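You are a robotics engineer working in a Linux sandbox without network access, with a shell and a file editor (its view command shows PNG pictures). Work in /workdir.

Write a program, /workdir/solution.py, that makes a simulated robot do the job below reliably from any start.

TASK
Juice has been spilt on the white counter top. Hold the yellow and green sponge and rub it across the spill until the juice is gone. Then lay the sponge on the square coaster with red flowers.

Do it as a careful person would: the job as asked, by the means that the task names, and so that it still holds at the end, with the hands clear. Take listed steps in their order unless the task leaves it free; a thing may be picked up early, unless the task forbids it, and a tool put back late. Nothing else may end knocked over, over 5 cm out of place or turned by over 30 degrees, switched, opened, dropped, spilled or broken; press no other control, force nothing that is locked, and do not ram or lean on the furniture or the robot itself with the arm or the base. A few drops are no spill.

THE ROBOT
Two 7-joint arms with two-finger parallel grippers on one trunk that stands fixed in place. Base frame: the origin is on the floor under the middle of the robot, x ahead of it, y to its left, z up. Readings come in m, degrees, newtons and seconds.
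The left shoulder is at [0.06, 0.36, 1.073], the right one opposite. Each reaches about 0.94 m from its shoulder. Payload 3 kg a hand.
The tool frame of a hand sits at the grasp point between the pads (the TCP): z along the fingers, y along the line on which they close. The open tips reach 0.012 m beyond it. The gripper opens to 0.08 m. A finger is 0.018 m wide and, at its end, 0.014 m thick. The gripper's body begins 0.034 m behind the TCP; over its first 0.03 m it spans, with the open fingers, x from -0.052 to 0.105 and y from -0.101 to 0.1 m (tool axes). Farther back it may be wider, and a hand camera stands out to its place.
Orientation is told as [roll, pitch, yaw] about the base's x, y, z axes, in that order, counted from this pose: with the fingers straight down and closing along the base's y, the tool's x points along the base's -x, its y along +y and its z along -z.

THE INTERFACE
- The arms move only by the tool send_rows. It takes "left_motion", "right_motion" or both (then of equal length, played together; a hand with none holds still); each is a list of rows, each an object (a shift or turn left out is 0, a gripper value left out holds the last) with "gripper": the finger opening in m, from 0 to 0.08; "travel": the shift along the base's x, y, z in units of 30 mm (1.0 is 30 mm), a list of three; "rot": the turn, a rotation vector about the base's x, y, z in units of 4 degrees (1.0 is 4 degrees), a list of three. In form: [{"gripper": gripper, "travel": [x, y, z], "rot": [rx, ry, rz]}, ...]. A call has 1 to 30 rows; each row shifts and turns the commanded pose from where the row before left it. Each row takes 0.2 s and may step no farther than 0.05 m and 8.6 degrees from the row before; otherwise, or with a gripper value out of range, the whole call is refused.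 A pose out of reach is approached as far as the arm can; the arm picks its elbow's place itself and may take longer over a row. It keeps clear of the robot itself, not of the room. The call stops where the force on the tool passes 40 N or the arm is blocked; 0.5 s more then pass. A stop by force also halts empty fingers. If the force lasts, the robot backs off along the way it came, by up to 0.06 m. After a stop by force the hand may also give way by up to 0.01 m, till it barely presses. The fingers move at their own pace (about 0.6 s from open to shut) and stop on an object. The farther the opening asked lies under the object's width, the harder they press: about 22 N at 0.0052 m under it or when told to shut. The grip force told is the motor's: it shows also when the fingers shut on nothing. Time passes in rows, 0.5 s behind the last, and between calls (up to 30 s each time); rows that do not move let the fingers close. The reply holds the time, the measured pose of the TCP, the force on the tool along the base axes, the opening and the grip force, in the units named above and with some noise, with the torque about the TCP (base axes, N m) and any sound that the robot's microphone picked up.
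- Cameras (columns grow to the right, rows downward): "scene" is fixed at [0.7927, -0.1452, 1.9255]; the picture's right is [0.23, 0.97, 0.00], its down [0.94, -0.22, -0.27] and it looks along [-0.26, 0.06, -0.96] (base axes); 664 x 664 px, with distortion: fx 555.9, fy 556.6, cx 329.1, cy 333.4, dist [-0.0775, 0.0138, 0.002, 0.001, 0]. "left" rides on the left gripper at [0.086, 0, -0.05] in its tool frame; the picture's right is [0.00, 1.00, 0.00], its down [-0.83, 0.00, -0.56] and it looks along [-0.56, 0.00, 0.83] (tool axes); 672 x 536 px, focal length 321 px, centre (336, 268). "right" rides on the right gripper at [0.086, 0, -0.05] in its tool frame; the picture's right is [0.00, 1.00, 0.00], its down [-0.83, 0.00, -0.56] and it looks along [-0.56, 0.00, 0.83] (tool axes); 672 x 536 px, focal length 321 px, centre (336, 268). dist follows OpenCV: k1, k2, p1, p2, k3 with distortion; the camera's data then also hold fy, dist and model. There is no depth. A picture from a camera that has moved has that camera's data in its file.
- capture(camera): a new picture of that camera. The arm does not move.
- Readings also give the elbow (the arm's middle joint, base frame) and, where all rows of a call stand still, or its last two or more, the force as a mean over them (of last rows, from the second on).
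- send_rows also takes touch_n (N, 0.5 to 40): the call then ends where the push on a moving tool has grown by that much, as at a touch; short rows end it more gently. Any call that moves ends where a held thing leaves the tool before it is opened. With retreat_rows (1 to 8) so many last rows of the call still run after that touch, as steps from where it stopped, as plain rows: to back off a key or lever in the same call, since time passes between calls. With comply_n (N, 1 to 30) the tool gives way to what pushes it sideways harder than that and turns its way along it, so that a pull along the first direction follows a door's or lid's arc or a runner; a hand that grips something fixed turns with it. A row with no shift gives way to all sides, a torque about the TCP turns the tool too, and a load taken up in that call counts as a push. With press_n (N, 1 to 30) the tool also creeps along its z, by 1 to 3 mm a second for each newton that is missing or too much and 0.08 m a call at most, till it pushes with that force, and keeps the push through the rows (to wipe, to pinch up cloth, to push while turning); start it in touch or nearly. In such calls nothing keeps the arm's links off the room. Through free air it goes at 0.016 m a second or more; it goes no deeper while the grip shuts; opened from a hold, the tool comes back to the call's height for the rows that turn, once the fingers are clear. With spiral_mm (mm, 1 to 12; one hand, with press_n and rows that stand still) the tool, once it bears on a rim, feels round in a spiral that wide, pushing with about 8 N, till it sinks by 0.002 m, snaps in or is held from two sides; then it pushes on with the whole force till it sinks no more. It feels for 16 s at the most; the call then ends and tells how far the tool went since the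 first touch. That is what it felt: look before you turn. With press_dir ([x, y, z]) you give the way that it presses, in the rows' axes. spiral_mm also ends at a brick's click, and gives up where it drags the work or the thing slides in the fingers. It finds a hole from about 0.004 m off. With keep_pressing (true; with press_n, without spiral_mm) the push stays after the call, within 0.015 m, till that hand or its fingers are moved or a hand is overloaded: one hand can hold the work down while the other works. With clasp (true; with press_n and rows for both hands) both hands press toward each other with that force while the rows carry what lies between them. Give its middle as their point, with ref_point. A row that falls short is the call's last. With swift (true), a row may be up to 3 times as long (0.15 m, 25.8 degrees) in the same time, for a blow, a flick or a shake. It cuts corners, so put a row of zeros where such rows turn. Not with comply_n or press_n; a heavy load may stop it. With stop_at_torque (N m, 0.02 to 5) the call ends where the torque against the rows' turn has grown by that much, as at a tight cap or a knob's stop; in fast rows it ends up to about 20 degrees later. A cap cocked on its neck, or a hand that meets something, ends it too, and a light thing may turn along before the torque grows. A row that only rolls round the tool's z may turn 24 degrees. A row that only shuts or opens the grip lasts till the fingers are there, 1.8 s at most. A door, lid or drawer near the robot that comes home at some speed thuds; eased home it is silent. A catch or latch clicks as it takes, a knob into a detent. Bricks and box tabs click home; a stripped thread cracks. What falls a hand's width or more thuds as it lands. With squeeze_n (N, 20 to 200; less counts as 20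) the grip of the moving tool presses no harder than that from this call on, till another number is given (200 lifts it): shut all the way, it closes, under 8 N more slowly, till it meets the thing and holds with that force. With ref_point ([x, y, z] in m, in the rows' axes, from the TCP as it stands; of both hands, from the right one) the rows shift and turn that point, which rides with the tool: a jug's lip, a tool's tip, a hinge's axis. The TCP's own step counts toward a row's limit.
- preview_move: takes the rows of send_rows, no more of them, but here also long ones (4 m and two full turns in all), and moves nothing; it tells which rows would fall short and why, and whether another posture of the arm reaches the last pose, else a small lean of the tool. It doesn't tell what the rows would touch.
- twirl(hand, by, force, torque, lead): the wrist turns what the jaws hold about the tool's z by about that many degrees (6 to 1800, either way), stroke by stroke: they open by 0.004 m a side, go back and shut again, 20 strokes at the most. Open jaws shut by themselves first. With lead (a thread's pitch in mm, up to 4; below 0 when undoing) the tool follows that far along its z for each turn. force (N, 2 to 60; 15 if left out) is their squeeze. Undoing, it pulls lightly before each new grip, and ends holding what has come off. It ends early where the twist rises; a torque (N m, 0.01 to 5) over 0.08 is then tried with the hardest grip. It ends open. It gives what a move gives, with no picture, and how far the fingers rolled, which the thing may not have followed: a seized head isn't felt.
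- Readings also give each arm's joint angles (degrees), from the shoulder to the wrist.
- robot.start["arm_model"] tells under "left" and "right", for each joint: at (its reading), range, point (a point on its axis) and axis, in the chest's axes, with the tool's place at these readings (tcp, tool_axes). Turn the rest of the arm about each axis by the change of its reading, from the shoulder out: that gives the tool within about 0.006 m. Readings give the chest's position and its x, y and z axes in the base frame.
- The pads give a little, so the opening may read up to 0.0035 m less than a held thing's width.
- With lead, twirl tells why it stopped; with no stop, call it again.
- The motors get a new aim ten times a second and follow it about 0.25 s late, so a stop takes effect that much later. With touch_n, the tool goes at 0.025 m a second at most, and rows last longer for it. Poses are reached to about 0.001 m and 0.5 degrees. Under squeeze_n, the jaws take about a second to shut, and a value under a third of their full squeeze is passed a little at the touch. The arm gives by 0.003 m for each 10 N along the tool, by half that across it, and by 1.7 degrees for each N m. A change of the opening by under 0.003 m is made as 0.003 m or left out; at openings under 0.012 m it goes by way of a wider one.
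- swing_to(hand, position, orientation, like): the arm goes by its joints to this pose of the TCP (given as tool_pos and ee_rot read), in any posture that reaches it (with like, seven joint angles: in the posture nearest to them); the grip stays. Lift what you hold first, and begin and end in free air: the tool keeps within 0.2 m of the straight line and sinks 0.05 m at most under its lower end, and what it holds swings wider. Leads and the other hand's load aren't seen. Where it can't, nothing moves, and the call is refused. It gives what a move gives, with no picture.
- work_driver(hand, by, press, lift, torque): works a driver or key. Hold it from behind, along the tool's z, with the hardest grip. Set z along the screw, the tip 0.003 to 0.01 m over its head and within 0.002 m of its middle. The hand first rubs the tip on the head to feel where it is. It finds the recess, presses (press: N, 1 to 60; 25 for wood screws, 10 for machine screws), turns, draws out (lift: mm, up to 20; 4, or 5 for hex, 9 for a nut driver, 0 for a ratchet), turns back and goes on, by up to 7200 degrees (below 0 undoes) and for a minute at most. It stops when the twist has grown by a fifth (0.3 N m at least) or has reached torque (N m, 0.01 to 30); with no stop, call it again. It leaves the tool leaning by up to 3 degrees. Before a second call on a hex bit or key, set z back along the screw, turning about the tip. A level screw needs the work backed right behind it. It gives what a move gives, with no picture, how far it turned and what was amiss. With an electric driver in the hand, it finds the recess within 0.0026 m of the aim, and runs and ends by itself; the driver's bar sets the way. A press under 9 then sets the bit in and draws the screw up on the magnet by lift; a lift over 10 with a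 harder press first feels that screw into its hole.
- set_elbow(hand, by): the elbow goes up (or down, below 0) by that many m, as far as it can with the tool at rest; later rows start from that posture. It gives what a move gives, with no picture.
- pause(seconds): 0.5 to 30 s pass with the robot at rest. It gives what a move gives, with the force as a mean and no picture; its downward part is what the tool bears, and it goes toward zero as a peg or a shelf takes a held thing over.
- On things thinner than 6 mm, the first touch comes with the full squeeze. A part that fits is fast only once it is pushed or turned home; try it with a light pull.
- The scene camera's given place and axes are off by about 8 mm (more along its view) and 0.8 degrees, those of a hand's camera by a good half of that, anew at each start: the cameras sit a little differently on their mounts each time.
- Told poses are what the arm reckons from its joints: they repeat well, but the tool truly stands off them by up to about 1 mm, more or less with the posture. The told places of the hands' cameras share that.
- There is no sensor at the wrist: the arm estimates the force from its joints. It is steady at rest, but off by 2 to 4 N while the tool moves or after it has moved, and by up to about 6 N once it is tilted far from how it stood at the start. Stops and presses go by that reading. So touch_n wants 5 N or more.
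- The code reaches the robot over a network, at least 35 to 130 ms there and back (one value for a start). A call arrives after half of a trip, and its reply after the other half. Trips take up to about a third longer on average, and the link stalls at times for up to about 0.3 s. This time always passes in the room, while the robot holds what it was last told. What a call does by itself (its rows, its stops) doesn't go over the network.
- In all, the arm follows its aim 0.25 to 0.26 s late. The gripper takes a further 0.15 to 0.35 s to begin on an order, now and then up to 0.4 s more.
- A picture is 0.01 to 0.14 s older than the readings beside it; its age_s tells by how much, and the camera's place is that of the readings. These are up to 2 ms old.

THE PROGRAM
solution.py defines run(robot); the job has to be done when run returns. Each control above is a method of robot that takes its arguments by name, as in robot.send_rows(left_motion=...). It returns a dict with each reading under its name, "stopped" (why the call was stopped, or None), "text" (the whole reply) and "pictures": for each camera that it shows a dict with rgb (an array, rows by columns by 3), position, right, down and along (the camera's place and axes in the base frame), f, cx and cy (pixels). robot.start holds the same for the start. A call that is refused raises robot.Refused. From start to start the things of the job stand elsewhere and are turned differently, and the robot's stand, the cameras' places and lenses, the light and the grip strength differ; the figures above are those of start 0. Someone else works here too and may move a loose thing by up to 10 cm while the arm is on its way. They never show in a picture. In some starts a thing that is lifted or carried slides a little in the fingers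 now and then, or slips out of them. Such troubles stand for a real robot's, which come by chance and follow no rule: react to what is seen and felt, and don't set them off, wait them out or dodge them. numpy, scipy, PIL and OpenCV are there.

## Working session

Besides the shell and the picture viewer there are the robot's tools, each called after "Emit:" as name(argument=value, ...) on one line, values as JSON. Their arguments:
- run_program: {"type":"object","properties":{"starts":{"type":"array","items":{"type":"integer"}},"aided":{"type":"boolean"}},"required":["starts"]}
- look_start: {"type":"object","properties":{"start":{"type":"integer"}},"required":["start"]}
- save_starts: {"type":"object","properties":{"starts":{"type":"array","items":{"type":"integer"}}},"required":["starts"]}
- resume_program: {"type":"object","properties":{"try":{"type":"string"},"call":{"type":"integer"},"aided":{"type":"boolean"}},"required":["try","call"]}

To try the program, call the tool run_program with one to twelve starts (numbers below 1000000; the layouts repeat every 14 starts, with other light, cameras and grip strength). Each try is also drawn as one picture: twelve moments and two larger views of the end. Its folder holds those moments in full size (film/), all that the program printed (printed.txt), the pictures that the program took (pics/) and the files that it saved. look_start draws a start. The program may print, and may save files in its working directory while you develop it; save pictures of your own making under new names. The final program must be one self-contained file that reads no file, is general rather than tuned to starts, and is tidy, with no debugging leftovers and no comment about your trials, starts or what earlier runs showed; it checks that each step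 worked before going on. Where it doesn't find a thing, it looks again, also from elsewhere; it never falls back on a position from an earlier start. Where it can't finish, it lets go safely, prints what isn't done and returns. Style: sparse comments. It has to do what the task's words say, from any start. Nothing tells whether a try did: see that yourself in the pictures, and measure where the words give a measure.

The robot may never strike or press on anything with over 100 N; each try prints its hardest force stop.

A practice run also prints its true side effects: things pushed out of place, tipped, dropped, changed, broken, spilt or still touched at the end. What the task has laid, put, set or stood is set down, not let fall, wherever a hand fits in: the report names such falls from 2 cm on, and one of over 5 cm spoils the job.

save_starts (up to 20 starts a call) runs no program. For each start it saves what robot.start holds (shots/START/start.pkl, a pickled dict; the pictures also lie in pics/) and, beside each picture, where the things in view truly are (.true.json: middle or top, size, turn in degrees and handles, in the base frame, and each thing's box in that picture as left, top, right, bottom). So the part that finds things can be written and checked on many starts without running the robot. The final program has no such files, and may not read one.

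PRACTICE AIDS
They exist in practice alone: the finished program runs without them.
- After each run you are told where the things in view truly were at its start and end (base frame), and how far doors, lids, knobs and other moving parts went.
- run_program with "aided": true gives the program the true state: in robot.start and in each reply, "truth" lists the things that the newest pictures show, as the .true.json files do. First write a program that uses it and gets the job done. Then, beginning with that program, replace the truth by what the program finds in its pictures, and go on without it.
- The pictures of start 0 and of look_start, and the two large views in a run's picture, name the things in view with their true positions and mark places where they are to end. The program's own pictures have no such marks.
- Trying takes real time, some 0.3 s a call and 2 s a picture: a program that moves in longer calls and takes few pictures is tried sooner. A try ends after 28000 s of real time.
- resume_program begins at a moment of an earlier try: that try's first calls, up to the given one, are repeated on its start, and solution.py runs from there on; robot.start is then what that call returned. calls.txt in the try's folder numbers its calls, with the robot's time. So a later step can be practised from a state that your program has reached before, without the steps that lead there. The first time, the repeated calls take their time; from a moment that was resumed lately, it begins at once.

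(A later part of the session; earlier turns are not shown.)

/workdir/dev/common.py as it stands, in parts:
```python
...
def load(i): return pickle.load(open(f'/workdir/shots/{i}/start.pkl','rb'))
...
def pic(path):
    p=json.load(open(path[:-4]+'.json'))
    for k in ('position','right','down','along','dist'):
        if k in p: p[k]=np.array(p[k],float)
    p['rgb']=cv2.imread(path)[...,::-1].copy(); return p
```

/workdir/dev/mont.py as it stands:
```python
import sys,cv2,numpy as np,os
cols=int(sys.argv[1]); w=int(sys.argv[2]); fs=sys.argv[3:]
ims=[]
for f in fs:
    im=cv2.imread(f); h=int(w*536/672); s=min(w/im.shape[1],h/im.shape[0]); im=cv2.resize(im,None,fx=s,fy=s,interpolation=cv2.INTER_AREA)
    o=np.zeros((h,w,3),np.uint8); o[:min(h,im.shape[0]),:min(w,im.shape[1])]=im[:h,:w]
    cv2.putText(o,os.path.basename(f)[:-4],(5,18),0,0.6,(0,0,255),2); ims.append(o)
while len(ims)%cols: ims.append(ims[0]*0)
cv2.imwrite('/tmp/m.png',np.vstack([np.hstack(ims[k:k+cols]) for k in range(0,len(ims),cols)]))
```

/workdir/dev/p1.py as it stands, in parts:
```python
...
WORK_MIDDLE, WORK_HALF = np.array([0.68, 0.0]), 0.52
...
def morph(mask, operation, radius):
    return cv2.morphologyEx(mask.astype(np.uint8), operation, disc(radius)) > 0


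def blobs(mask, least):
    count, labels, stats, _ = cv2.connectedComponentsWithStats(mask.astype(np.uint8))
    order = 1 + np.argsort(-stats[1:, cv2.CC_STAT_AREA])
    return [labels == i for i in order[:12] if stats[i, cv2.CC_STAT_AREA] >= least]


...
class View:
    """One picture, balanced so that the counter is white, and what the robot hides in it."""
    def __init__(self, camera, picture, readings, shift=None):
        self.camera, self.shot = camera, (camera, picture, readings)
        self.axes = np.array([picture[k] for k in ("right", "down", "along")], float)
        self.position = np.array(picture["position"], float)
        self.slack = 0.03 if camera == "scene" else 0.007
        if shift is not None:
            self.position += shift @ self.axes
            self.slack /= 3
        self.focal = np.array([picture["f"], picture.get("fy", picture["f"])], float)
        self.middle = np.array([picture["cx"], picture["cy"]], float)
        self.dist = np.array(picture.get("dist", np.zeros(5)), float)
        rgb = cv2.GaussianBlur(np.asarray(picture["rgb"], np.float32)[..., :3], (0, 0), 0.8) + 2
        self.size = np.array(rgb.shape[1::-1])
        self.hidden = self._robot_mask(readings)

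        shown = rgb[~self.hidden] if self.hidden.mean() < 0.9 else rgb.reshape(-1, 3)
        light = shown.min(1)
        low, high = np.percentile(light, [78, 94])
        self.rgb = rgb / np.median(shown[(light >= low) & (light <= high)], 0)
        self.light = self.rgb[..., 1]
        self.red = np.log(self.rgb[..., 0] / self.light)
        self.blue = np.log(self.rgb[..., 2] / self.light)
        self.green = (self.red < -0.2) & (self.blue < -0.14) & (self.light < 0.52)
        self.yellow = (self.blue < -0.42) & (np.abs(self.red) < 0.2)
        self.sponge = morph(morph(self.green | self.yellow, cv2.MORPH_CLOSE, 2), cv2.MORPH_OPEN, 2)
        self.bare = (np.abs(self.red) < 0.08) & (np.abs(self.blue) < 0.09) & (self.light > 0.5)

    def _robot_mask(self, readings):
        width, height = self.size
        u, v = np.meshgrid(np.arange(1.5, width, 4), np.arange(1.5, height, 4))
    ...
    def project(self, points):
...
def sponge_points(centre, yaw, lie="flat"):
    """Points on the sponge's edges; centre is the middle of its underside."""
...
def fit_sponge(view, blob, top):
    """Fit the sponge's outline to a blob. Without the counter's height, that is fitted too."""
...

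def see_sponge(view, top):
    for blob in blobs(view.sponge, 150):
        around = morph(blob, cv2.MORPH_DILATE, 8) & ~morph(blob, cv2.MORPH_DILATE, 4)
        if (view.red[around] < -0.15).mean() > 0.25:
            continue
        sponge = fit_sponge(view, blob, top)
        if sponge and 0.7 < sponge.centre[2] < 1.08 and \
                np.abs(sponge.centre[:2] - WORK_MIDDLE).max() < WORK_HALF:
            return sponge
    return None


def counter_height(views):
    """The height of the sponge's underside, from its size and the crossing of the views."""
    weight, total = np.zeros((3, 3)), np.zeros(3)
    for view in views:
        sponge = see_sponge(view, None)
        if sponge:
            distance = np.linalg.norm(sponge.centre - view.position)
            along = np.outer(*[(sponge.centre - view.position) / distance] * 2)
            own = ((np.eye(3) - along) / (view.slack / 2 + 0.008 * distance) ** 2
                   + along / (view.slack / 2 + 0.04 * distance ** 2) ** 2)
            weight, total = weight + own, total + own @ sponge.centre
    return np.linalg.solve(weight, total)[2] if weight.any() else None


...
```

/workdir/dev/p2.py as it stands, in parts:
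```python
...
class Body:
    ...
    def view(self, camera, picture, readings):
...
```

```bash
cd /workdir; head -60 runs/007_start0/debug.txt | cut -c1-260; echo ......; head -50 runs/007_start13/debug.txt | cut -c1-260
```

```text
  mount right [ 1.3 -4.2 -2. ]
    2.7 right [0.3392, -0.4496, 1.3301] [0.0, -12.3, 48.0] F [2.6, 1.2, 1.4] g 0.08 0.1 q4 121.3 q7 -47.7 
    5.8 left [0.3409, 0.449, 1.3304] [0.1, -12.2, -47.9] F [-1.2, 1.7, 2.5] g 0.08 0.1 q4 121.3 q7 -51.1 
  mount right [ 1.2 -4.3 -2.5]
  mount left [ 0.8  2.3 -1.9]
  mount right [ 1.3 -4.2 -2. ]
  mount right [ 1.2 -4.3 -2.5]
  mount left [ 0.8  2.4 -1.9]
  coaster [('left', [0.459, 0.138], 0.0084, [0.74, 0.1, 1.0]), ('right', [0.464, 0.15], 0.0155, [0.56, 0.08, 1.0]), ('scene', [0.456, 0.137], 0.015, [0.86, 0.12, 1.0]), ('left', [0.461, 0.136], 0.004, [0.58, 0.12, 0.83]), ('right', [0.463, 0.136], 0.0124, [0.3
survey 0.906311816065782 [0.7196 0.0869] 1013 Coaster(centre=array([0.4605, 0.137 ]), yaw=32, sigma=0.00398300211573181)
  mount right [ 1.2 -4.3 -2.5]
  mount left [ 0.8  2.4 -1.9]
  options [(1.6, 'right', -19, 43), (2.4, 'right', -10, 43), (3.0, 'right', -19, 52), (3.3, 'right', -19, 34)]
    19.8 right [0.8275, -0.3563, 1.0284] [0.1, -18.7, 42.9] F [1.2, -0.4, 1.8] g 0.08 0.1 q4 76.6 q7 -62.8 
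  mount left [ 0.8  2.4 -1.9]
top 0.9113103362404111 [0.7183 0.0889]
  close Sponge(centre=array([ 0.8396, -0.3432,  0.9113]), yaw=42.939639413207026, lie='flat', sigma=0.0034941189207905185) Sponge(centre=array([ 0.8396, -0.3432,  0.9113]), yaw=42.93964364102093, lie='flat', sigma=0.003494119386786733)
  options [(0.8, 'right', -19, 43), (2.5, 'right', -10, 43), (2.9, 'right', -19, 34), (2.9, 'right', -19, 52)]
    23.4 right [0.8305, -0.3518, 0.9718] [-0.1, -19.0, 43.0] F [1.0, 1.0, 3.0] g 0.08 0.1 q4 79.1 q7 -65.1 
  close None None
    25.1 right [0.8228, -0.359, 1.031] [-0.1, -18.9, 42.9] F [2.2, -0.4, -1.1] g 0.08 0.1 q4 78.5 q7 -62.9 
  mount left [ 0.8  2.5 -1.9]
  options [(0.8, 'right', -19, 43), (2.5, 'right', -10, 43), (2.9, 'right', -19, 52), (2.9, 'right', -19, 34)]
    28.8 right [0.8304, -0.3525, 0.9721] [-0.1, -19.0, 42.9] F [1.3, -2.0, 5.1] g 0.08 0.0 q4 79.1 q7 -65.3 
  close None None
    30.7 right [0.822, -0.3588, 1.0316] [-0.1, -19.0, 42.9] F [0.8, 0.0, -1.1] g 0.08 0.1 q4 78.8 q7 -63.0 
  options [(0.8, 'right', -19, 43), (2.5, 'right', -10, 43), (2.9, 'right', -19, 34), (2.9, 'right', -19, 52)]
    34.3 right [0.8307, -0.3531, 0.9725] [-0.1, -19.1, 42.9] F [1.0, -0.6, 1.4] g 0.08 0.0 q4 79.1 q7 -64.8 
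  close None None
    36.0 right [0.8226, -0.3591, 1.0306] [-0.1, -19.0, 42.9] F [0.7, 0.8, -0.5] g 0.08 0.0 q4 78.6 q7 -63.2 
  options [(0.8, 'right', -19, 43), (2.5, 'right', -10, 43), (2.9, 'right', -19, 34), (2.9, 'right', -19, 52)]
    39.6 right [0.8302, -0.3513, 0.9721] [-0.1, -19.0, 42.9] F [-0.2, 0.0, 0.8] g 0.08 0.0 q4 79.3 q7 -64.9 
  close None None
    41.5 right [0.8224, -0.3592, 1.0313] [-0.1, -19.0, 42.9] F [4.4, 0.3, -0.4] g 0.08 0.1 q4 78.6 q7 -63.4 
  options [(0.8, 'right', -19, 43), (2.5, 'right', -10, 43), (2.9, 'right', -19, 52), (2.9, 'right', -19, 34)]
    45.6 right [0.8301, -0.3517, 0.9719] [-0.1, -19.0, 43.0] F [0.8, 0.0, 1.3] g 0.08 0.1 q4 79.3 q7 -65.1 
  close None None
    47.5 right [0.8226, -0.3587, 1.0305] [-0.1, -18.9, 42.9] F [2.0, 0.4, 0.5] g 0.08 0.0 q4 78.6 q7 -62.8 
  options [(0.8, 'right', -19, 43), (2.5, 'right', -10, 43), (2.9, 'right', -19, 52), (2.9, 'right', -19, 34)]
    51.5 right [0.8302, -0.3518, 0.9721] [-0.1, -19.0, 42.9] F [2.1, 0.0, 1.4] g 0.08 0.0 q4 79.2 q7 -65.3 
  close None None
    53.4 right [0.8225, -0.3584, 1.0312] [-0.1, -18.9, 42.9] F [1.3, -1.0, 0.4] g 0.08 0.0 q4 78.5 q7 -63.0 
  options [(0.8, 'right', -19, 43), (2.5, 'right', -10, 43), (2.9, 'right', -19, 34), (2.9, 'right', -19, 52)]
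    57.6 right [0.8301, -0.3519, 0.9729] [-0.1, -19.0, 43.0] F [1.0, -1.5, 0.7] g 0.08 0.0 q4 79.2 q7 -65.4 
  close None None
    59.5 right [0.8221, -0.358, 1.0313] [-0.1, -19.0, 42.9] F [1.1, -0.4, -0.1] g 0.08 0.0 q4 78.7 q7 -63.1 
  options [(0.8, 'right', -19, 43), (2.5, 'right', -10, 43), (2.9, 'right', -19, 34), (2.9, 'right', -19, 52)]
    63.3 right [0.8302, -0.3515, 0.9724] [-0.1, -19.0, 42.9] F [0.6, 1.3, 0.6] g 0.08 0.0 q4 79.3 q7 -64.8 
  close None None
    65.1 right [0.8223, -0.3582, 1.0313] [-0.1, -19.0, 42.9] F [1.0, -1.1, 0.0] g 0.08 0.0 q4 78.6 q7 -63.2 
  options [(0.8, 'right', -19, 43), (2.5, 'right', -10, 43), (2.9, 'right', -19, 52), (2.9, 'right', -19, 34)]
    68.9 right [0.83, -0.3508, 0.9719] [-0.1, -19.0, 42.9] F [2.9, -1.9, 2.2] g 0.08 0.0 q4 79.3 q7 -64.9 
  close None None
    70.9 right [0.8221, -0.3579, 1.0317] [-0.1, -19.0, 42.9] F [2.2, -0.4, -0.5] g 0.08 0.0 q4 78.7 q7 -62.7 
Setback: the hand could not be brought over the sponge
    74.2 right [0.8223, -0.3576, 1.0314] [-0.1, -19.0, 42.9] F [2.4, -0.8, -1.3] g 0.08 0.0 q4 78.7 q7 -62.7 
  options [(0.8, 'right', -19, 43), (2.5, 'right', -10, 43), (2.9, 'right', -19, 52), (2.9, 'right', -19, 34)]
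    77.8 right [0.8224, -0.3579, 1.0335] [-0.1, -19.0, 42.9] F [2.2, -0.2, -2.3] g 0.08 0.0 q4 78.6 q7 -62.6 
  close Sponge(centre=array([ 0.8394, -0.3432,  0.9113]), yaw=42.8779796147854, lie='flat', sigma=0.0035738756541769594) Sponge(centre=array([ 0.8395, -0.3432,  0.9111]), yaw=42.874559581386166, lie='flat', sigma=0.003575453868532909)
  options [(0.8, 'right', -19, 43), (2.5, 'right', -10, 43), (2.9, 'right', -19, 52), (2.9, 'right', -19, 34)]
......
  mount right [-5.9 -0.8  1.8]
  mount left [ 0.7  4.2 -0.1]
    2.8 right [0.3402, -0.449, 1.3305] [-0.2, -12.2, 48.3] F [-0.2, 1.0, 2.1] g 0.08 0.0 q4 121.3 q7 -52.3 
    6.0 left [0.341, 0.4495, 1.3299] [0.1, -12.2, -48.0] F [0.0, -0.6, 0.3] g 0.08 0.1 q4 121.1 q7 -47.6 
  mount right [-5.9 -0.9  1.3]
  mount left [0.6 4.4 0.1]
  mount right [-5.9 -0.8  1.8]
  mount left [ 0.7  4.2 -0.1]
  mount right [-5.9 -0.9  1.3]
  mount left [0.6 4.4 0.1]
  coaster [('left', None, None, [0.25, 0.07, 1.0]), ('right', [0.879, 0.082], 0.0218, [0.52, 0.06, 1.0]), ('scene', [0.882, 0.086], 0.0134, [0.93, 0.14, 1.0]), ('left', [0.887, 0.079], 0.0109, [0.67, 0.12, 1.0]), ('right', [0.878, 0.084], 0.0194, [0.41, 0.09, 
survey 0.9028910813426734 [ 0.76   -0.0163] 1044 Coaster(centre=array([0.883, 0.083]), yaw=10, sigma=0.01086157259742493)
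  mount right [-5.9 -0.9  1.3]
  mount left [0.6 4.3 0.1]
  options [(13.9, 'right', -19, 31), (15.3, 'right', -19, 22), (15.7, 'right', -19, 40), (17.1, 'right', 20, 202)]
    21.2 right [0.8652, -0.2498, 1.0264] [0.2, -19.0, 31.1] F [-1.9, 2.0, 1.9] g 0.08 0.0 q4 65.2 q7 -33.7 
top 0.9102336593828062 [ 0.7528 -0.0225]
  close Sponge(centre=array([ 0.8797, -0.242 ,  0.9102]), yaw=30.857776686815523, lie='flat', sigma=0.0033780106431966586) Sponge(centre=array([ 0.8797, -0.242 ,  0.9102]), yaw=30.85777665138617, lie='flat', sigma=0.0033780106432225896)
  options [(12.8, 'right', -19, 31), (14.9, 'right', -19, 22), (15.0, 'right', -19, 40), (16.1, 'right', -10, 31)]
    24.9 right [0.8695, -0.2476, 0.971] [0.2, -19.1, 31.1] F [-2.7, -0.1, 2.8] g 0.08 0.1 q4 66.9 q7 -34.8 
  close None None
    26.3 right [0.8595, -0.2531, 1.0303] [0.1, -19.1, 31.1] F [-1.0, 0.3, 1.5] g 0.08 0.1 q4 67.5 q7 -34.7 
  options [(12.8, 'right', -19, 31), (14.9, 'right', -19, 22), (15.0, 'right', -19, 40), (16.1, 'right', -10, 31)]
    29.7 right [0.8692, -0.2478, 0.9715] [0.2, -19.2, 31.1] F [0.1, -0.4, 4.9] g 0.08 0.0 q4 66.7 q7 -35.4 
  close None None
    31.1 right [0.861, -0.2526, 1.0304] [0.2, -19.1, 31.0] F [-1.5, 2.6, 2.9] g 0.08 0.0 q4 66.9 q7 -34.3 
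  options [(12.8, 'right', -19, 31), (14.9, 'right', -19, 22), (15.0, 'right', -19, 40), (16.1, 'right', -10, 31)]
    35.2 right [0.8693, -0.2482, 0.9713] [0.1, -19.1, 31.1] F [-1.5, 1.1, 2.6] g 0.08 0.0 q4 66.8 q7 -35.1 
  close None None
    36.6 right [0.8605, -0.2529, 1.0309] [0.1, -19.1, 31.1] F [-1.2, 0.6, 1.6] g 0.08 0.0 q4 67.2 q7 -34.0 
  options [(12.8, 'right', -19, 31), (14.9, 'right', -19, 22), (15.0, 'right', -19, 40), (16.1, 'right', -10, 31)]
    40.4 right [0.8695, -0.2476, 0.9713] [0.1, -19.2, 31.1] F [-2.0, 1.3, 3.9] g 0.08 0.0 q4 66.8 q7 -35.8 
  close None None
    42.4 right [0.8606, -0.2527, 1.0307] [0.1, -19.1, 31.1] F [-0.4, -0.6, 4.4] g 0.08 0.1 q4 67.1 q7 -34.6 
  options [(12.8, 'right', -19, 31), (14.9, 'right', -19, 22), (15.0, 'right', -19, 40), (16.1, 'right', -10, 31)]
    47.0 right [0.8697, -0.2477, 0.9715] [0.2, -19.2, 31.1] F [-0.6, 2.4, 4.3] g 0.08 0.0 q4 66.6 q7 -35.4 
  close None None
    48.5 right [0.8601, -0.2537, 1.0306] [0.2, -19.1, 31.0] F [-1.5, -1.1, 3.1] g 0.08 0.0 q4 67.3 q7 -34.4 
  options [(12.7, 'right', 41, 201), (12.8, 'right', -19, 30), (14.9, 'right', -19, 21), (15.0, 'right', -19, 39)]
    57.6 right [0.8197, -0.2657, 1.0347] [0.3, 41.1, -158.4] F [-0.4, 0.0, 1.7] g 0.08 0.0 q4 102.4 q7 -198.9 
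  close Sponge(centre=array([ 0.8792, -0.2402,  0.9102]), yaw=30.77704341014449, lie='flat', sigma=0.0029549535735286046) Sponge(centre=array([ 0.8788, -0.2403,  0.913 ]), yaw=30.84585908222391, lie='flat', sigma=0.002932327241780977)
  options [(13.8, 'right', -19, 31), (15.3, 'right', -19, 22), (15.4, 'right', -19, 40), (16.4, 'right', -10, 31)]
    64.5 right [0.8591, -0.2522, 1.0329] [-0.1, -18.9, 30.5] F [-2.1, 0.9, 1.3] g 0.08 0.1 q4 67.5 q7 -33.2 
  close Sponge(centre=array([ 0.8795, -0.2419,  0.9102]), yaw=30.680841796595445, lie='flat', sigma=0.003463720487696746) Sponge(centre=array([ 0.8795, -0.2419,  0.9102]), yaw=30.680563826886555, lie='flat', sigma=0.0034639127799254437)
  options [(12.8, 'right', -19, 31), (14.9, 'right', -19, 22), (15.0, 'right', -19, 40), (16.0, 'right', -10, 31)]
    67.5 right [0.8691, -0.2478, 0.9719] [-0.2, -19.0, 30.7] F [-1.0, -1.0, 3.8] g 0.08 0.1 q4 67.1 q7 -34.2 
  close None None
    68.9 right [0.8602, -0.2532, 1.0309] [-0.2, -18.9, 30.7] F [-0.6, -1.0, 2.4] g 0.08 0.0 q4 67.4 q7 -33.2 
  options [(12.8, 'right', -19, 31), (14.9, 'right', -19, 22), (15.0, 'right', -19, 40), (16.1, 'right', -10, 31)]
    73.1 right [0.8687, -0.2477, 0.9718] [-0.3, -19.0, 30.8] F [-0.9, -0.7, 1.9] g 0.08 0.2 q4 67.2 q7 -33.8 
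```

```bash
cd /workdir; ls runs/007_start0/pics | head -40 | tr '\n' ' '; python3 dev/mont.py 3 500 runs/007_start0/pics/013_right.png runs/007_start0/pics/015_right.png runs/007_start13/pics/015_right.png; du -sh runs/*
```

```text
000_left.json 000_left.png 000_right.json 000_right.png 000_scene.json 000_scene.png 004_scene.json 004_scene.png 005_right.json 005_right.png 006_left.json 006_left.png 007_scene.json 007_scene.png 008_right.json 008_right.png 009_left.json 009_left.png 013_right.json 013_right.png 015_right.json 015_right.png 018_scene.json 018_scene.png 019_right.json 019_right.png 020_left.json 020_left.png 022_right.json 022_right.png 025_scene.json 025_scene.png 026_right.json 026_right.png 027_left.json 027_left.png 029_right.json 029_right.png 032_scene.json 032_scene.png 1.4M	runs/002_start13
13M	runs/003_start3
19M	runs/006_start3
28M	runs/006_start6
510M	runs/007_start0
17M	runs/007_start10
20M	runs/007_start11
17M	runs/007_start12
297M	runs/007_start13
18M	runs/007_start4
```

View /tmp/m.png

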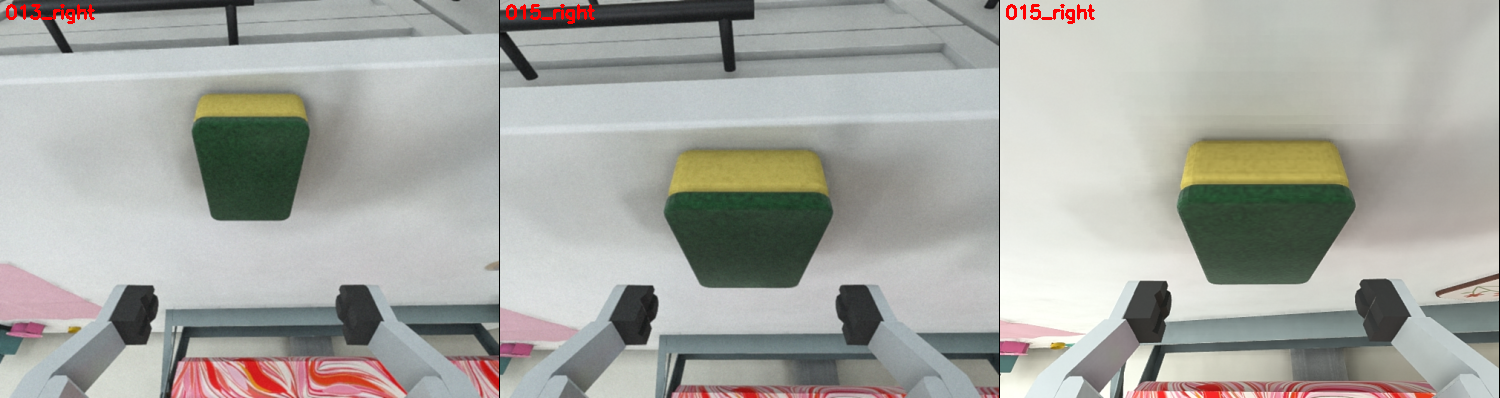

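```bash
cd /workdir; cat dev/common.py dev/t1.py; cat runs/007_start0/pics/015_right.json; for s in 4 10 11 12; do echo == $s; grep -n -i -E "stopped|Setback|residue|laid|options" runs/007_start$s/debug.txt | cut -c1-250; done
```

```text
import pickle, json, numpy as np, cv2
def load(i): return pickle.load(open(f'/workdir/shots/{i}/start.pkl','rb'))
def truth(i):
    seen={}
    for c in ['scene','left','right']:
        for t in json.load(open(f'/workdir/shots/{i}/pics/000_{c}.true.json'))['things']:
            seen.setdefault(t['name'],t)
    return seen
def project(p,P):
    d=np.asarray(P,float)-p['position']
    z=d@p['along']; x=(d@p['right'])/z; y=(d@p['down'])/z
    if 'dist' in p:
        k1,k2,p1,p2,k3=p['dist']; r2=x*x+y*y; g=1+k1*r2+k2*r2*r2+k3*r2**3
        x,y=x*g+2*p1*x*y+p2*(r2+2*x*x), y*g+p1*(r2+2*y*y)+2*p2*x*y
    return np.stack([p['f']*x+p['cx'],p.get('fy',p['f'])*y+p['cy']],-1)
def top(p,z=0.91,res=0.002,x0=0.1,x1=1.2,y0=-0.6,y1=0.6):
    xs=np.arange(x1,x0,-res); ys=np.arange(y1,y0,-res)
    X,Y=np.meshgrid(xs,ys,indexing='ij')
    uv=project(p,np.stack([X,Y,np.full_like(X,z)],-1)).astype(np.float32)
    return cv2.remap(p['rgb'],uv[...,0],uv[...,1],cv2.INTER_LINEAR)
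def pic(path):
    p=json.load(open(path[:-4]+'.json'))
    for k in ('position','right','down','along','dist'):
        if k in p: p[k]=np.array(p[k],float)
    p['rgb']=cv2.imread(path)[...,::-1].copy(); return p
import sys,time
from common import load,truth
from p1 import *
np.set_printoptions(precision=1,suppress=True,linewidth=200)
M=[]
for i in range(int(sys.argv[1]),int(sys.argv[2])):
    d=load(i); t=truth(i%14); t0=time.time()
    off=np.array(t['gumball machine lid']['centre'])[:2]-[0.688,0.439]
    c=np.array(t['sponge']['corners']);e=max([c[1]-c[0],c[2]-c[1]],key=lambda e:np.linalg.norm(e[:2]));ty=np.degrees(np.arctan2(e[1],e[0]))
    vs=[View(k,d['pictures'][k],d) for k in ('scene','left','right')]
    out=[]
    for v in vs:
        if v.camera!='scene':
            m=v.mount_error()
            if m is not None: v.position=v.position+m@v.axes; v.slack=0.002; M.append(m)
        s=see_sponge(v,0.91); sf=see_sponge(v,None); co=see_coaster(v,0.91); sp=see_spill(v,0.91)
        out.append(v.camera[0]+('*' if v.slack==0.002 else ' ')+(' S %s %s %.0f z%.0f'%(s.lie[0],np.round((s.centre[:2]-t['sponge']['centre'][:2])*1000).astype(int),wrap(s.yaw-ty,180),(sf.centre[2]-0.91)*1000 if sf else 999) if s else '')
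          +(' C %s %.0f (%.2f %.2f)'%(np.round((co.centre-t['floral coaster']['centre'][:2])*1000).astype(int),wrap(co.yaw-t['floral coaster']['yaw'],90),*v.dbg[:2]) if co else ' c(%.2f)'%v.dbg[0])
          +(' J %s %d'%(np.round((sp.mean(0)-off-[0.69,0.07])*1000).astype(int),len(sp)*0.04) if sp is not None else ''))
    h=counter_height(vs)
    print(i,'h%.0f'%((h-0.91)*1000) if h else None,' | '.join(out),'%.1fs'%(time.time()-t0))
M=np.array(M)*1000; print(len(M),M.mean(0),M.std(0))
{"position": [0.7595, -0.4189, 0.9908], "right": [-0.6814, 0.7318, -0.0016], "down": [0.4367, 0.4084, 0.8015], "along": [0.5872, 0.5455, -0.598], "f": 320.6, "cx": 336.0, "cy": 268.0, "age_s": 0.033}== 4
11:  options [(5.3, 'right', 41, 155), (5.6, 'right', 41, 164), (7.0, 'right', 36, 164)]
18:  options [(3.0, 'right', 41, 156), (4.4, 'right', 41, 165), (4.5, 'right', 36, 156), (5.5, 'right', 36, 165)]
21:  options [(2.9, 'right', 41, 156), (4.4, 'right', 41, 165), (4.5, 'right', 36, 156), (5.4, 'right', 36, 165)]
24:    33.5 right [0.9219, -0.1973, 0.9371] [-0.1, 41.0, 156.4] F [0.5, -1.0, 2.1] g 0.0393 7.5 q4 56.3 q7 -118.7 stopped in row 4 (right hand): the held thing left the tool; the commanded pose is now the measured one
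37:  residue [('scene', 0, 1.0), ('right', 0, 0.88), ('left', 0, 1.0)]
46:laid Sponge(centre=array([0.5351, 0.06  , 0.917 ]), yaw=40.48649529127532, lie='flat', sigma=0.0028654291339965934) Coaster(centre=array([0.5362, 0.0607]), yaw=50, sigma=0.008436844566235646) 0.001315816132884662
48:  residue [('right', 0, 1.0)]
== 10
15:  options [(3.1, 'right', 36, 204), (3.1, 'right', 41, 204), (4.3, 'right', 30, 204), (4.6, 'right', 36, 195)]
19:  options [(2.0, 'right', 36, 204), (2.5, 'right', 41, 204), (3.1, 'right', 30, 204), (4.1, 'right', 36, 195)]
22:  options [(2.0, 'right', 36, 204), (2.5, 'right', 41, 204), (3.1, 'right', 30, 204), (4.1, 'right', 36, 195)]
37:  residue [('scene', 0, 1.0), ('right', 0, 0.87), ('left', 0, 1.0)]
48:laid Sponge(centre=array([0.5219, 0.022 , 0.9167]), yaw=30.57760278684278, lie='flat', sigma=0.002842687022065573) Coaster(centre=array([0.522 , 0.0236]), yaw=36, sigma=0.008167037641025814) 0.0015345574467200756
50:  residue [('right', 0, 1.0)]
== 11
10:  options [(5.5, 'right', 41, 128), (6.1, 'right', 36, 128), (7.6, 'right', 30, 128)]
14:  options [(3.9, 'right', 41, 127), (4.6, 'right', 36, 127), (5.2, 'right', 41, 118), (5.9, 'right', 30, 127)]
17:  options [(3.9, 'right', 41, 127), (4.6, 'right', 36, 127), (5.2, 'right', 41, 118), (5.9, 'right', 30, 127)]
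32:  residue [('scene', 0, 1.0), ('right', 0, 0.93), ('left', 0, 1.0)]
43:laid Sponge(centre=array([0.505 , 0.0628, 0.9164]), yaw=3.998371025388182, lie='flat', sigma=0.0029214478321852935) Coaster(centre=array([0.5057, 0.0651]), yaw=4, sigma=0.007219630254734608) 0.0024264033118644736
45:  residue [('right', 0, 1.0)]
== 12
12:  options [(5.6, 'right', 41, 133), (6.6, 'right', 36, 133)]
18:  options [(4.3, 'right', 41, 132), (5.4, 'right', 36, 132), (5.9, 'right', 41, 123)]
22:  options [(4.4, 'right', 41, 132), (5.5, 'right', 36, 132), (6.0, 'right', 41, 123)]
37:  residue [('scene', 0, 1.0), ('right', 0, 0.87), ('left', 0, 1.0)]
48:laid Sponge(centre=array([0.6065, 0.1421, 0.9162]), yaw=9.009176680997198, lie='flat', sigma=0.002902846125114725) Coaster(centre=array([0.6061, 0.1449]), yaw=22, sigma=0.005898177376206411) 0.0028186615820464766
50:  residue [('right', 0, 1.0)]
```

```bash
cd /workdir/dev; cat > t4.py <<'EOF'
from common import *
from p1 import *
import p1
d=load(0)
r={k:v for k,v in d.items() if k!='pictures'}
r['right_tool_pos']=[0.8305, -0.3518, 0.9718]; r['right_ee_rot']=[-0.1, -19.0, 43.0]
p=pic('/workdir/runs/007_start0/pics/015_right.png')
v=View('right',p,r,np.array([1.2,-4.3,-2.5])/1000)
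im=p['rgb'][...,::-1].copy()
im[v.hidden]=im[v.hidden]//2+np.array([100,0,0],np.uint8)
im[v.sponge]=im[v.sponge]//2+np.array([0,0,100],np.uint8)
for q in v.project(sponge_points([0.8396,-0.3432,0.9113],42.94)): cv2.circle(im,tuple(np.rint(q).astype(int)),2,(255,255,0),-1)
cv2.imwrite('/tmp/m.png',im)
for b in blobs(v.sponge,150):
    around = morph(b, cv2.MORPH_DILATE, 8) & ~morph(b, cv2.MORPH_DILATE, 4)
    print(b.sum(),(v.red[around] < -0.15).mean(), fit_sponge(v,b,0.911))
EOF
python3 t4.py
```

```text
31525 0.2418212478920742 None
```

View /tmp/m.png

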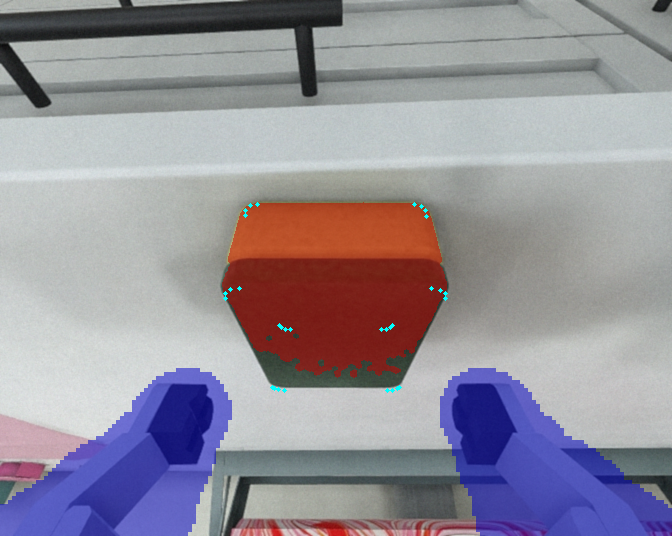

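```bash
cd /workdir/dev; cat >> t4.py <<'EOF'
for y in range(260,400,8): print(y,[np.round([v.red[y,x],v.blue[y,x],v.light[y,x]],2).tolist() for x in (290,336)])
print('shadow',[np.round([v.red[y,x],v.blue[y,x],v.light[y,x]],2).tolist() for y,x in ((260,215),(260,460),(198,336),(420,190),(500,380))])
r['right_tool_pos']=[0.8695, -0.2476, 0.971]; r['right_ee_rot']=[0.2, -19.1, 31.1]
v=View('right',pic('/workdir/runs/007_start13/pics/015_right.png'),r)
for y in range(260,400,8): print(y,[np.round([v.red[y,x],v.blue[y,x],v.light[y,x]],2).tolist() for x in (290,336)])
EOF
python3 t4.py
```

```text
31525 0.2418212478920742 None
260 [[-0.38999998569488525, -0.36000001430511475, 0.36000001430511475], [-0.41999998688697815, -0.4000000059604645, 0.3799999952316284]]
268 [[-0.5699999928474426, -0.3799999952316284, 0.3499999940395355], [-0.550000011920929, -0.3799999952316284, 0.30000001192092896]]
276 [[-0.6299999952316284, -0.4300000071525574, 0.3499999940395355], [-0.6000000238418579, -0.4099999964237213, 0.3400000035762787]]
284 [[-0.3700000047683716, -0.28999999165534973, 0.3700000047683716], [-0.3400000035762787, -0.25999999046325684, 0.3499999940395355]]
292 [[-0.27000001072883606, -0.25999999046325684, 0.30000001192092896], [-0.27000001072883606, -0.25999999046325684, 0.30000001192092896]]
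300 [[-0.28999999165534973, -0.25999999046325684, 0.30000001192092896], [-0.25999999046325684, -0.23000000417232513, 0.3199999928474426]]
308 [[-0.28999999165534973, -0.27000001072883606, 0.3100000023841858], [-0.27000001072883606, -0.2199999988079071, 0.28999999165534973]]
316 [[-0.28999999165534973, -0.27000001072883606, 0.30000001192092896], [-0.27000001072883606, -0.2199999988079071, 0.3100000023841858]]
324 [[-0.3100000023841858, -0.2800000011920929, 0.3100000023841858], [-0.27000001072883606, -0.23999999463558197, 0.3100000023841858]]
332 [[-0.2800000011920929, -0.23000000417232513, 0.3199999928474426], [-0.23000000417232513, -0.20999999344348907, 0.28999999165534973]]
340 [[-0.20999999344348907, -0.20000000298023224, 0.3100000023841858], [-0.20999999344348907, -0.23000000417232513, 0.3100000023841858]]
348 [[-0.2199999988079071, -0.1899999976158142, 0.3100000023841858], [-0.23000000417232513, -0.1899999976158142, 0.3100000023841858]]
356 [[-0.20000000298023224, -0.18000000715255737, 0.3499999940395355], [-0.2199999988079071, -0.17000000178813934, 0.3400000035762787]]
364 [[-0.18000000715255737, -0.17000000178813934, 0.3400000035762787], [-0.20000000298023224, -0.18000000715255737, 0.3400000035762787]]
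372 [[-0.1599999964237213, -0.15000000596046448, 0.38999998569488525], [-0.20000000298023224, -0.20000000298023224, 0.38999998569488525]]
380 [[-0.18000000715255737, -0.14000000059604645, 0.4300000071525574], [-0.17000000178813934, -0.15000000596046448, 0.41999998688697815]]
388 [[-0.0, -0.009999999776482582, 0.8999999761581421], [0.0, -0.019999999552965164, 0.9100000262260437]]
396 [[0.019999999552965164, 0.0, 1.0199999809265137], [0.019999999552965164, -0.009999999776482582, 1.0]]
shadow [[0.019999999552965164, -0.05999999865889549, 0.7400000095367432], [0.03999999910593033, -0.05000000074505806, 0.6200000047683716], [0.019999999552965164, -0.05999999865889549, 0.6299999952316284], [0.0, -0.009999999776482582, 0.2199999988079071], [0.0, -0.07000000029802322, 0.7099999785423279]]
260 [[-0.5400000214576721, -0.3499999940395355, 0.3400000035762787], [-0.5400000214576721, -0.36000001430511475, 0.33000001311302185]]
268 [[-0.6399999856948853, -0.4300000071525574, 0.36000001430511475], [-0.6200000047683716, -0.4000000059604645, 0.3499999940395355]]
276 [[-0.33000001311302185, -0.25999999046325684, 0.3400000035762787], [-0.3100000023841858, -0.25999999046325684, 0.3199999928474426]]
284 [[-0.3100000023841858, -0.25999999046325684, 0.3199999928474426], [-0.28999999165534973, -0.25, 0.30000001192092896]]
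292 [[-0.3100000023841858, -0.25, 0.33000001311302185], [-0.3400000035762787, -0.2800000011920929, 0.33000001311302185]]
300 [[-0.30000001192092896, -0.25999999046325684, 0.33000001311302185], [-0.3100000023841858, -0.27000001072883606, 0.3199999928474426]]
308 [[-0.2800000011920929, -0.23999999463558197, 0.3199999928474426], [-0.27000001072883606, -0.23999999463558197, 0.30000001192092896]]
316 [[-0.25, -0.20999999344348907, 0.3199999928474426], [-0.27000001072883606, -0.2199999988079071, 0.3199999928474426]]
324 [[-0.23999999463558197, -0.20999999344348907, 0.33000001311302185], [-0.23999999463558197, -0.2199999988079071, 0.3199999928474426]]
332 [[-0.2199999988079071, -0.20000000298023224, 0.3400000035762787], [-0.23999999463558197, -0.20000000298023224, 0.33000001311302185]]
340 [[-0.2199999988079071, -0.18000000715255737, 0.3400000035762787], [-0.23000000417232513, -0.1899999976158142, 0.3400000035762787]]
348 [[-0.20999999344348907, -0.18000000715255737, 0.36000001430511475], [-0.20999999344348907, -0.17000000178813934, 0.3400000035762787]]
356 [[-0.20000000298023224, -0.1599999964237213, 0.3799999952316284], [-0.20999999344348907, -0.17000000178813934, 0.3700000047683716]]
364 [[-0.18000000715255737, -0.14000000059604645, 0.4099999964237213], [-0.20999999344348907, -0.1599999964237213, 0.38999998569488525]]
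372 [[-0.17000000178813934, -0.14000000059604645, 0.4399999976158142], [-0.18000000715255737, -0.15000000596046448, 0.41999998688697815]]
380 [[-0.15000000596046448, -0.11999999731779099, 0.4399999976158142], [-0.1599999964237213, -0.12999999523162842, 0.4399999976158142]]
388 [[-0.0, 0.009999999776482582, 1.0199999809265137], [-0.0, 0.0, 0.9900000095367432]]
396 [[-0.0, 0.009999999776482582, 1.0199999809265137], [-0.0, 0.0, 0.9900000095367432]]
```

```bash
cd /workdir; rm -rf runs/007_start0/pics/[1-9]* runs/007_start13/pics/[1-9]*; cd dev; python3 - <<'EOF'
s=open('p1.py').read()
old=s[s.index('        self.green = (self.red'):s.index('        self.bare = (np.abs(self.red)')]
new='''        yellow = (self.blue < -0.42) & (np.abs(self.red) < 0.2)
        green = (self.red < -0.2) & (self.blue < -0.14) & (self.light < 0.52)
        dull_green = (self.red < -0.09) & (self.blue < -0.07) & (self.light < 0.6)
        self.sponge, self.sponge_or_like = (morph(morph(g | yellow, cv2.MORPH_CLOSE, 2), cv2.MORPH_OPEN, 2)
                                            for g in (green, dull_green))
'''
s=s.replace(old,new)
old=s[s.index('def see_sponge(view, top):'):s.index('def counter_height')]
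new='''def see_sponge(view, top):
    for core in blobs(view.sponge, 150):
        # Seen at a slant, the green face pales.
        whole = ndimage.binary_propagation(core, mask=view.sponge_or_like)
        for blob in (whole, core) if whole.sum() < 2.5 * core.sum() else (core,):
            around = morph(blob, cv2.MORPH_DILATE, 8) & ~morph(blob, cv2.MORPH_DILATE, 4)
            if (view.red[around] < -0.15).mean() > 0.25:
                continue
            sponge = fit_sponge(view, blob, top)
            if sponge and 0.7 < sponge.centre[2] < 1.08 and \\
                    np.abs(sponge.centre[:2] - WORK_MIDDLE).max() < WORK_HALF:
                return sponge
    return None


'''
s=s.replace(old,new)
open('p1.py','w').write(s)
EOF
cat >> t4.py <<'EOF'
print(see_sponge(v,0.91), see_sponge(v,None))
EOF
python3 t4.py | tail -1; python3 t1.py 0 54 > /tmp/t1_new.txt; cut -c1-230 /tmp/t1_new.txt | head -30
```

```text
Sponge(centre=array([ 0.8767304 , -0.23608305,  0.91      ]), yaw=np.float64(30.832196054141033), lie='flat', sigma=np.float64(0.007805899853338366)) Sponge(centre=array([ 0.87586664, -0.23674834,  0.91194133]), yaw=np.float64(30.951129815695424), lie='flat', sigma=np.float64(0.007853910469871193))
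0 h25 s  S f [ -4 -31] 0 z25 C [ -6 -27] -1 (0.89 0.13) J [ -8 -48] 41 | l  C [-1  2] -1 (0.53 0.12) J [-10 -17] 39 | r* c(0.37) J [  1 -17] 41 4.1s
1 h2 s  S f [-37  -4] 0 z14 C [-41  -4] 1 (0.89 0.14) J [-42 -24] 42 | l* C [2 3] -1 (0.60 0.14) J [ -3 -17] 40 | r  S f [-7 -3] -1 z-1 c(0.14) J [-11 -23] 41 4.6s
2 h-4 s  S f [ 8 22] 1 z5 C [10 22] -1 (0.95 0.14) J [5 1] 41 | l* C [0 3] -1 (0.89 0.14) J [ -7 -18] 40 | r* S f [-4 -2] 0 z-4 c(0.31) J [ -8 -25] 39 3.7s
3 h12 s  S f [ 2 19] 0 z-6 C [ 4 15] 1 (0.94 0.13) J [-4 -3] 39 | l* c(0.35) J [ -5 -17] 40 | r  S f [2 5] -2 z14 c(0.20) J [  2 -11] 43 6.1s
4 h0 s  S f [12 13] -1 z16 C [12  9] 0 (0.89 0.13) J [ 6 -9] 41 | l  C [-8 -2] 0 (0.67 0.15) J [-10 -22] 42 | r  S f [ 3 -1] -1 z5 c(0.34) J [ -3 -22] 41 4.0s
5 h2 s  S f [0 8] -0 z18 C [3 9] -1 (0.84 0.13) J [ -2 -12] 41 | l* S f [0 2] 1 z1 C [1 2] -1 (0.58 0.12) J [ -3 -19] 40 | r  S f [9 1] 2 z7 C [0 1] 1 (0.82 0.14) J [  1 -16] 43 2.4s
6 h-5 s  S f [ -9 -13] -1 z2 C [ -5 -17] 0 (0.91 0.13) J [-11 -37] 39 | l* C [-3  1] 0 (0.84 0.13) J [-10 -20] 40 | r* S f [2 0] 0 z-7 c(0.07) J [ -5 -24] 39 2.8s
7 h-2 s  S f [ 1 -1] 0 z27 C [-4  3] 1 (0.95 0.14) J [ -4 -18] 42 | l* S f [0 5] -0 z-4 c(0.34) J [ -4 -18] 40 | r* S f [ 1 -2] -1 z1 c(0.04) J [ -4 -24] 40 3.8s
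8 h1 s  S f [-7 20] 1 z34 C [-16  24] 0 (0.82 0.13) J [-13   2] 43 | l* S f [ 2 -1] -0 z-1 c(0.32) J [  0 -20] 41 | r* S f [4 3] -1 z-2 c(0.19) J [  1 -16] 42 3.1s
9 h0 s  S f [ -1 -13] -2 z30 C [-1 -9] 0 (0.86 0.14) J [ -4 -33] 41 | l* S f [-1  4] -1 z-2 C [0 2] 0 (0.89 0.14) | r  S f [-5 -1] 1 z5 c(0.20) J [-11 -23] 40 3.7s
10 h-4 s  S f [-3 -3] -0 z22 C [ 0 -3] 1 (0.91 0.13) J [ -6 -23] 41 | l* C [2 5] -1 (0.58 0.13) J [ -3 -16] 40 | r* S f [ 1 -7] -3 z-5 c(0.31) J [ -2 -25] 41 4.4s
11 h-0 s  S f [  8 -32] -2 z12 C [ 11 -28] -1 (0.92 0.13) J [  5 -49] 40 | l  c(0.36) J [  4 -28] 43 | r* S f [ 4 -1] 1 z-1 c(0.06) 6.2s
12 h-6 s  S f [-4 -9] 1 z19 C [-1 -2] 0 (0.91 0.12) J [ -6 -25] 41 | l* C [0 3] 0 (0.83 0.12) J [ -6 -15] 38 | r* S f [-12   2] 2 z-8 c(0.07) J [-20 -18] 26 3.4s
13 h-8 s  S f [ 11 -10] -1 z26 C [ 7 -7] 1 (0.95 0.13) J [  4 -29] 42 | l* C [-3  2] -1 (0.71 0.12) | r* S f [-5  2] 0 z-7 C [-10  -5] -1 (0.48 0.11) J [ -8 -23] 40 4.6s
14 h0 s  S f [ 1 -6] 1 z-0 c(0.29) J [ -2 -27] 40 | l  C [-3 -2] -1 (0.53 0.12) J [-14 -20] 39 | r* S f [0 2] 0 z0 c(0.09) 3.3s
15 h-6 s  S f [-18   0] -3 z1 C [-13   6] -1 (0.89 0.13) J [-18 -18] 41 | l* c(0.29) J [ -3 -20] 40 | r* S f [-2 -6] -0 z-9 C [  2 -12] 1 (0.41 0.08) J [ -6 -31] 38 5.3s
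16 h0 s  S f [ 5 -7] 1 z7 C [  0 -10] 1 (0.97 0.13) J [ -2 -27] 40 | l  C [-2  0] 1 (0.56 0.11) J [ -3 -19] 41 | r* S f [-1 -2] 0 z-0 c(0.33) J [ -8 -25] 39 5.1s
17 h4 s  S f [ 7 -6] -2 z35 C [11 -5] 1 (0.96 0.14) J [  6 -26] 42 | l* c(0.29) J [ -3 -18] 39 | r* S f [ 0 -1] -2 z4 c(0.05) J [ -2 -19] 40 3.5s
18 h-8 s  S f [-4  8] -1 z13 C [-8  5] 0 (0.92 0.13) J [-12 -14] 41 | l  C [10  0] 0 (0.87 0.13) J [  6 -20] 41 | r* S f [-3 -4] -1 z-9 c(0.27) J [ -4 -25] 40 3.4s
19 h-8 s  S f [13  3] 0 z19 C [12  3] 1 (0.94 0.13) J [  8 -16] 41 | l* S f [-1  3] 2 z-9 C [1 4] -1 (0.75 0.13) J [ -4 -18] 40 | r* C [ 0 -3] -1 (0.56 0.09) J [ -5 -22] 41 2.1s
20 h-9 s  S f [-16   4] -0 z1 C [-19   3] 0 (0.77 0.13) J [-22 -17] 40 | l  C [-1  3] 0 (0.77 0.13) | r* S f [-1  0] -0 z-13 c(0.33) J [ -1 -20] 39 2.8s
21 h-1 s  S f [-2  5] 1 z13 C [-9  9] 1 (0.88 0.13) J [ -8 -11] 42 | l  S f [-1 -1] -0 z2 C [-4  4] 1 (0.44 0.06) J [ -6 -18] 41 | r* S f [-2  1] -0 z-4 c(0.26) 2.3s
22 h-1 s  S f [  2 -23] -1 z2 C [  3 -17] 0 (0.93 0.13) J [ -1 -42] 41 | l* S f [ 3 -3] 1 z-1 c(0.30) J [ -1 -22] 41 | r* S f [-1 -4] 1 z-1 c(0.05) J [ -4 -26] 40 3.2s
23 h6 s  S f [-7  9] 1 z29 C [-11  10] 2 (0.94 0.15) J [-11  -9] 42 | l  S f [-5 -5] -2 z9 C [-8 -3] 0 (0.81 0.16) J [ -8 -25] 41 | r  S f [-1 -3] 1 z6 c(0.23) J [ -5 -24] 41 3.6s
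24 h16 s  S f [ 13 -11] 0 z16 C [ 16 -10] -1 (0.93 0.14) J [ 10 -31] 40 | l  C [-1 -6] 1 (0.71 0.15) J [  1 -25] 44 | r* C [ 2 -2] -1 (0.93 0.14) J [ -4 -23] 41 3.7s
25 h0 s  S f [ 2 -7] -2 z0 C [-2 -6] 1 (0.94 0.13) J [ -5 -26] 40 | l* C [1 1] 1 (0.59 0.13) J [ -4 -18] 39 | r* c(0.07) 5.8s
26 h-4 s  S f [16 10] 0 z2 C [13  7] 0 (0.77 0.11) J [ 10 -12] 40 | l  C [ 1 -4] 0 (0.87 0.13) J [ -2 -25] 41 | r* S f [ 2 -4] 0 z-3 c(0.06) J [ -2 -26] 40 4.7s
27 h-7 s  S f [-17  -2] -1 z17 C [-15  -1] -1 (0.97 0.13) J [-19 -21] 40 | l* C [2 2] -1 (0.46 0.11) | r* S f [-4  3] 0 z-11 C [-8 -2] 1 (0.62 0.10) J [ -8 -21] 39 3.5s
28 h-2 s  S f [-2 -8] 0 z7 C [-5 -9] -1 (0.87 0.12) J [ -8 -29] 41 | l  C [-5 -1] -1 (0.80 0.14) J [ -7 -24] 41 | r* S f [1 3] -0 z-2 C [-3 -7] 1 (0.46 0.02) J [ -8 -22] 40 3.5s
29 h-7 s  S f [4 5] 2 z1 C [-2  7] 1 (0.90 0.13) J [ -3 -12] 42 | l  c(0.36) J [-11 -20] 40 | r* S f [-3  1] 0 z-7 c(0.32) J [ -7 -23] 40 6.2s
```

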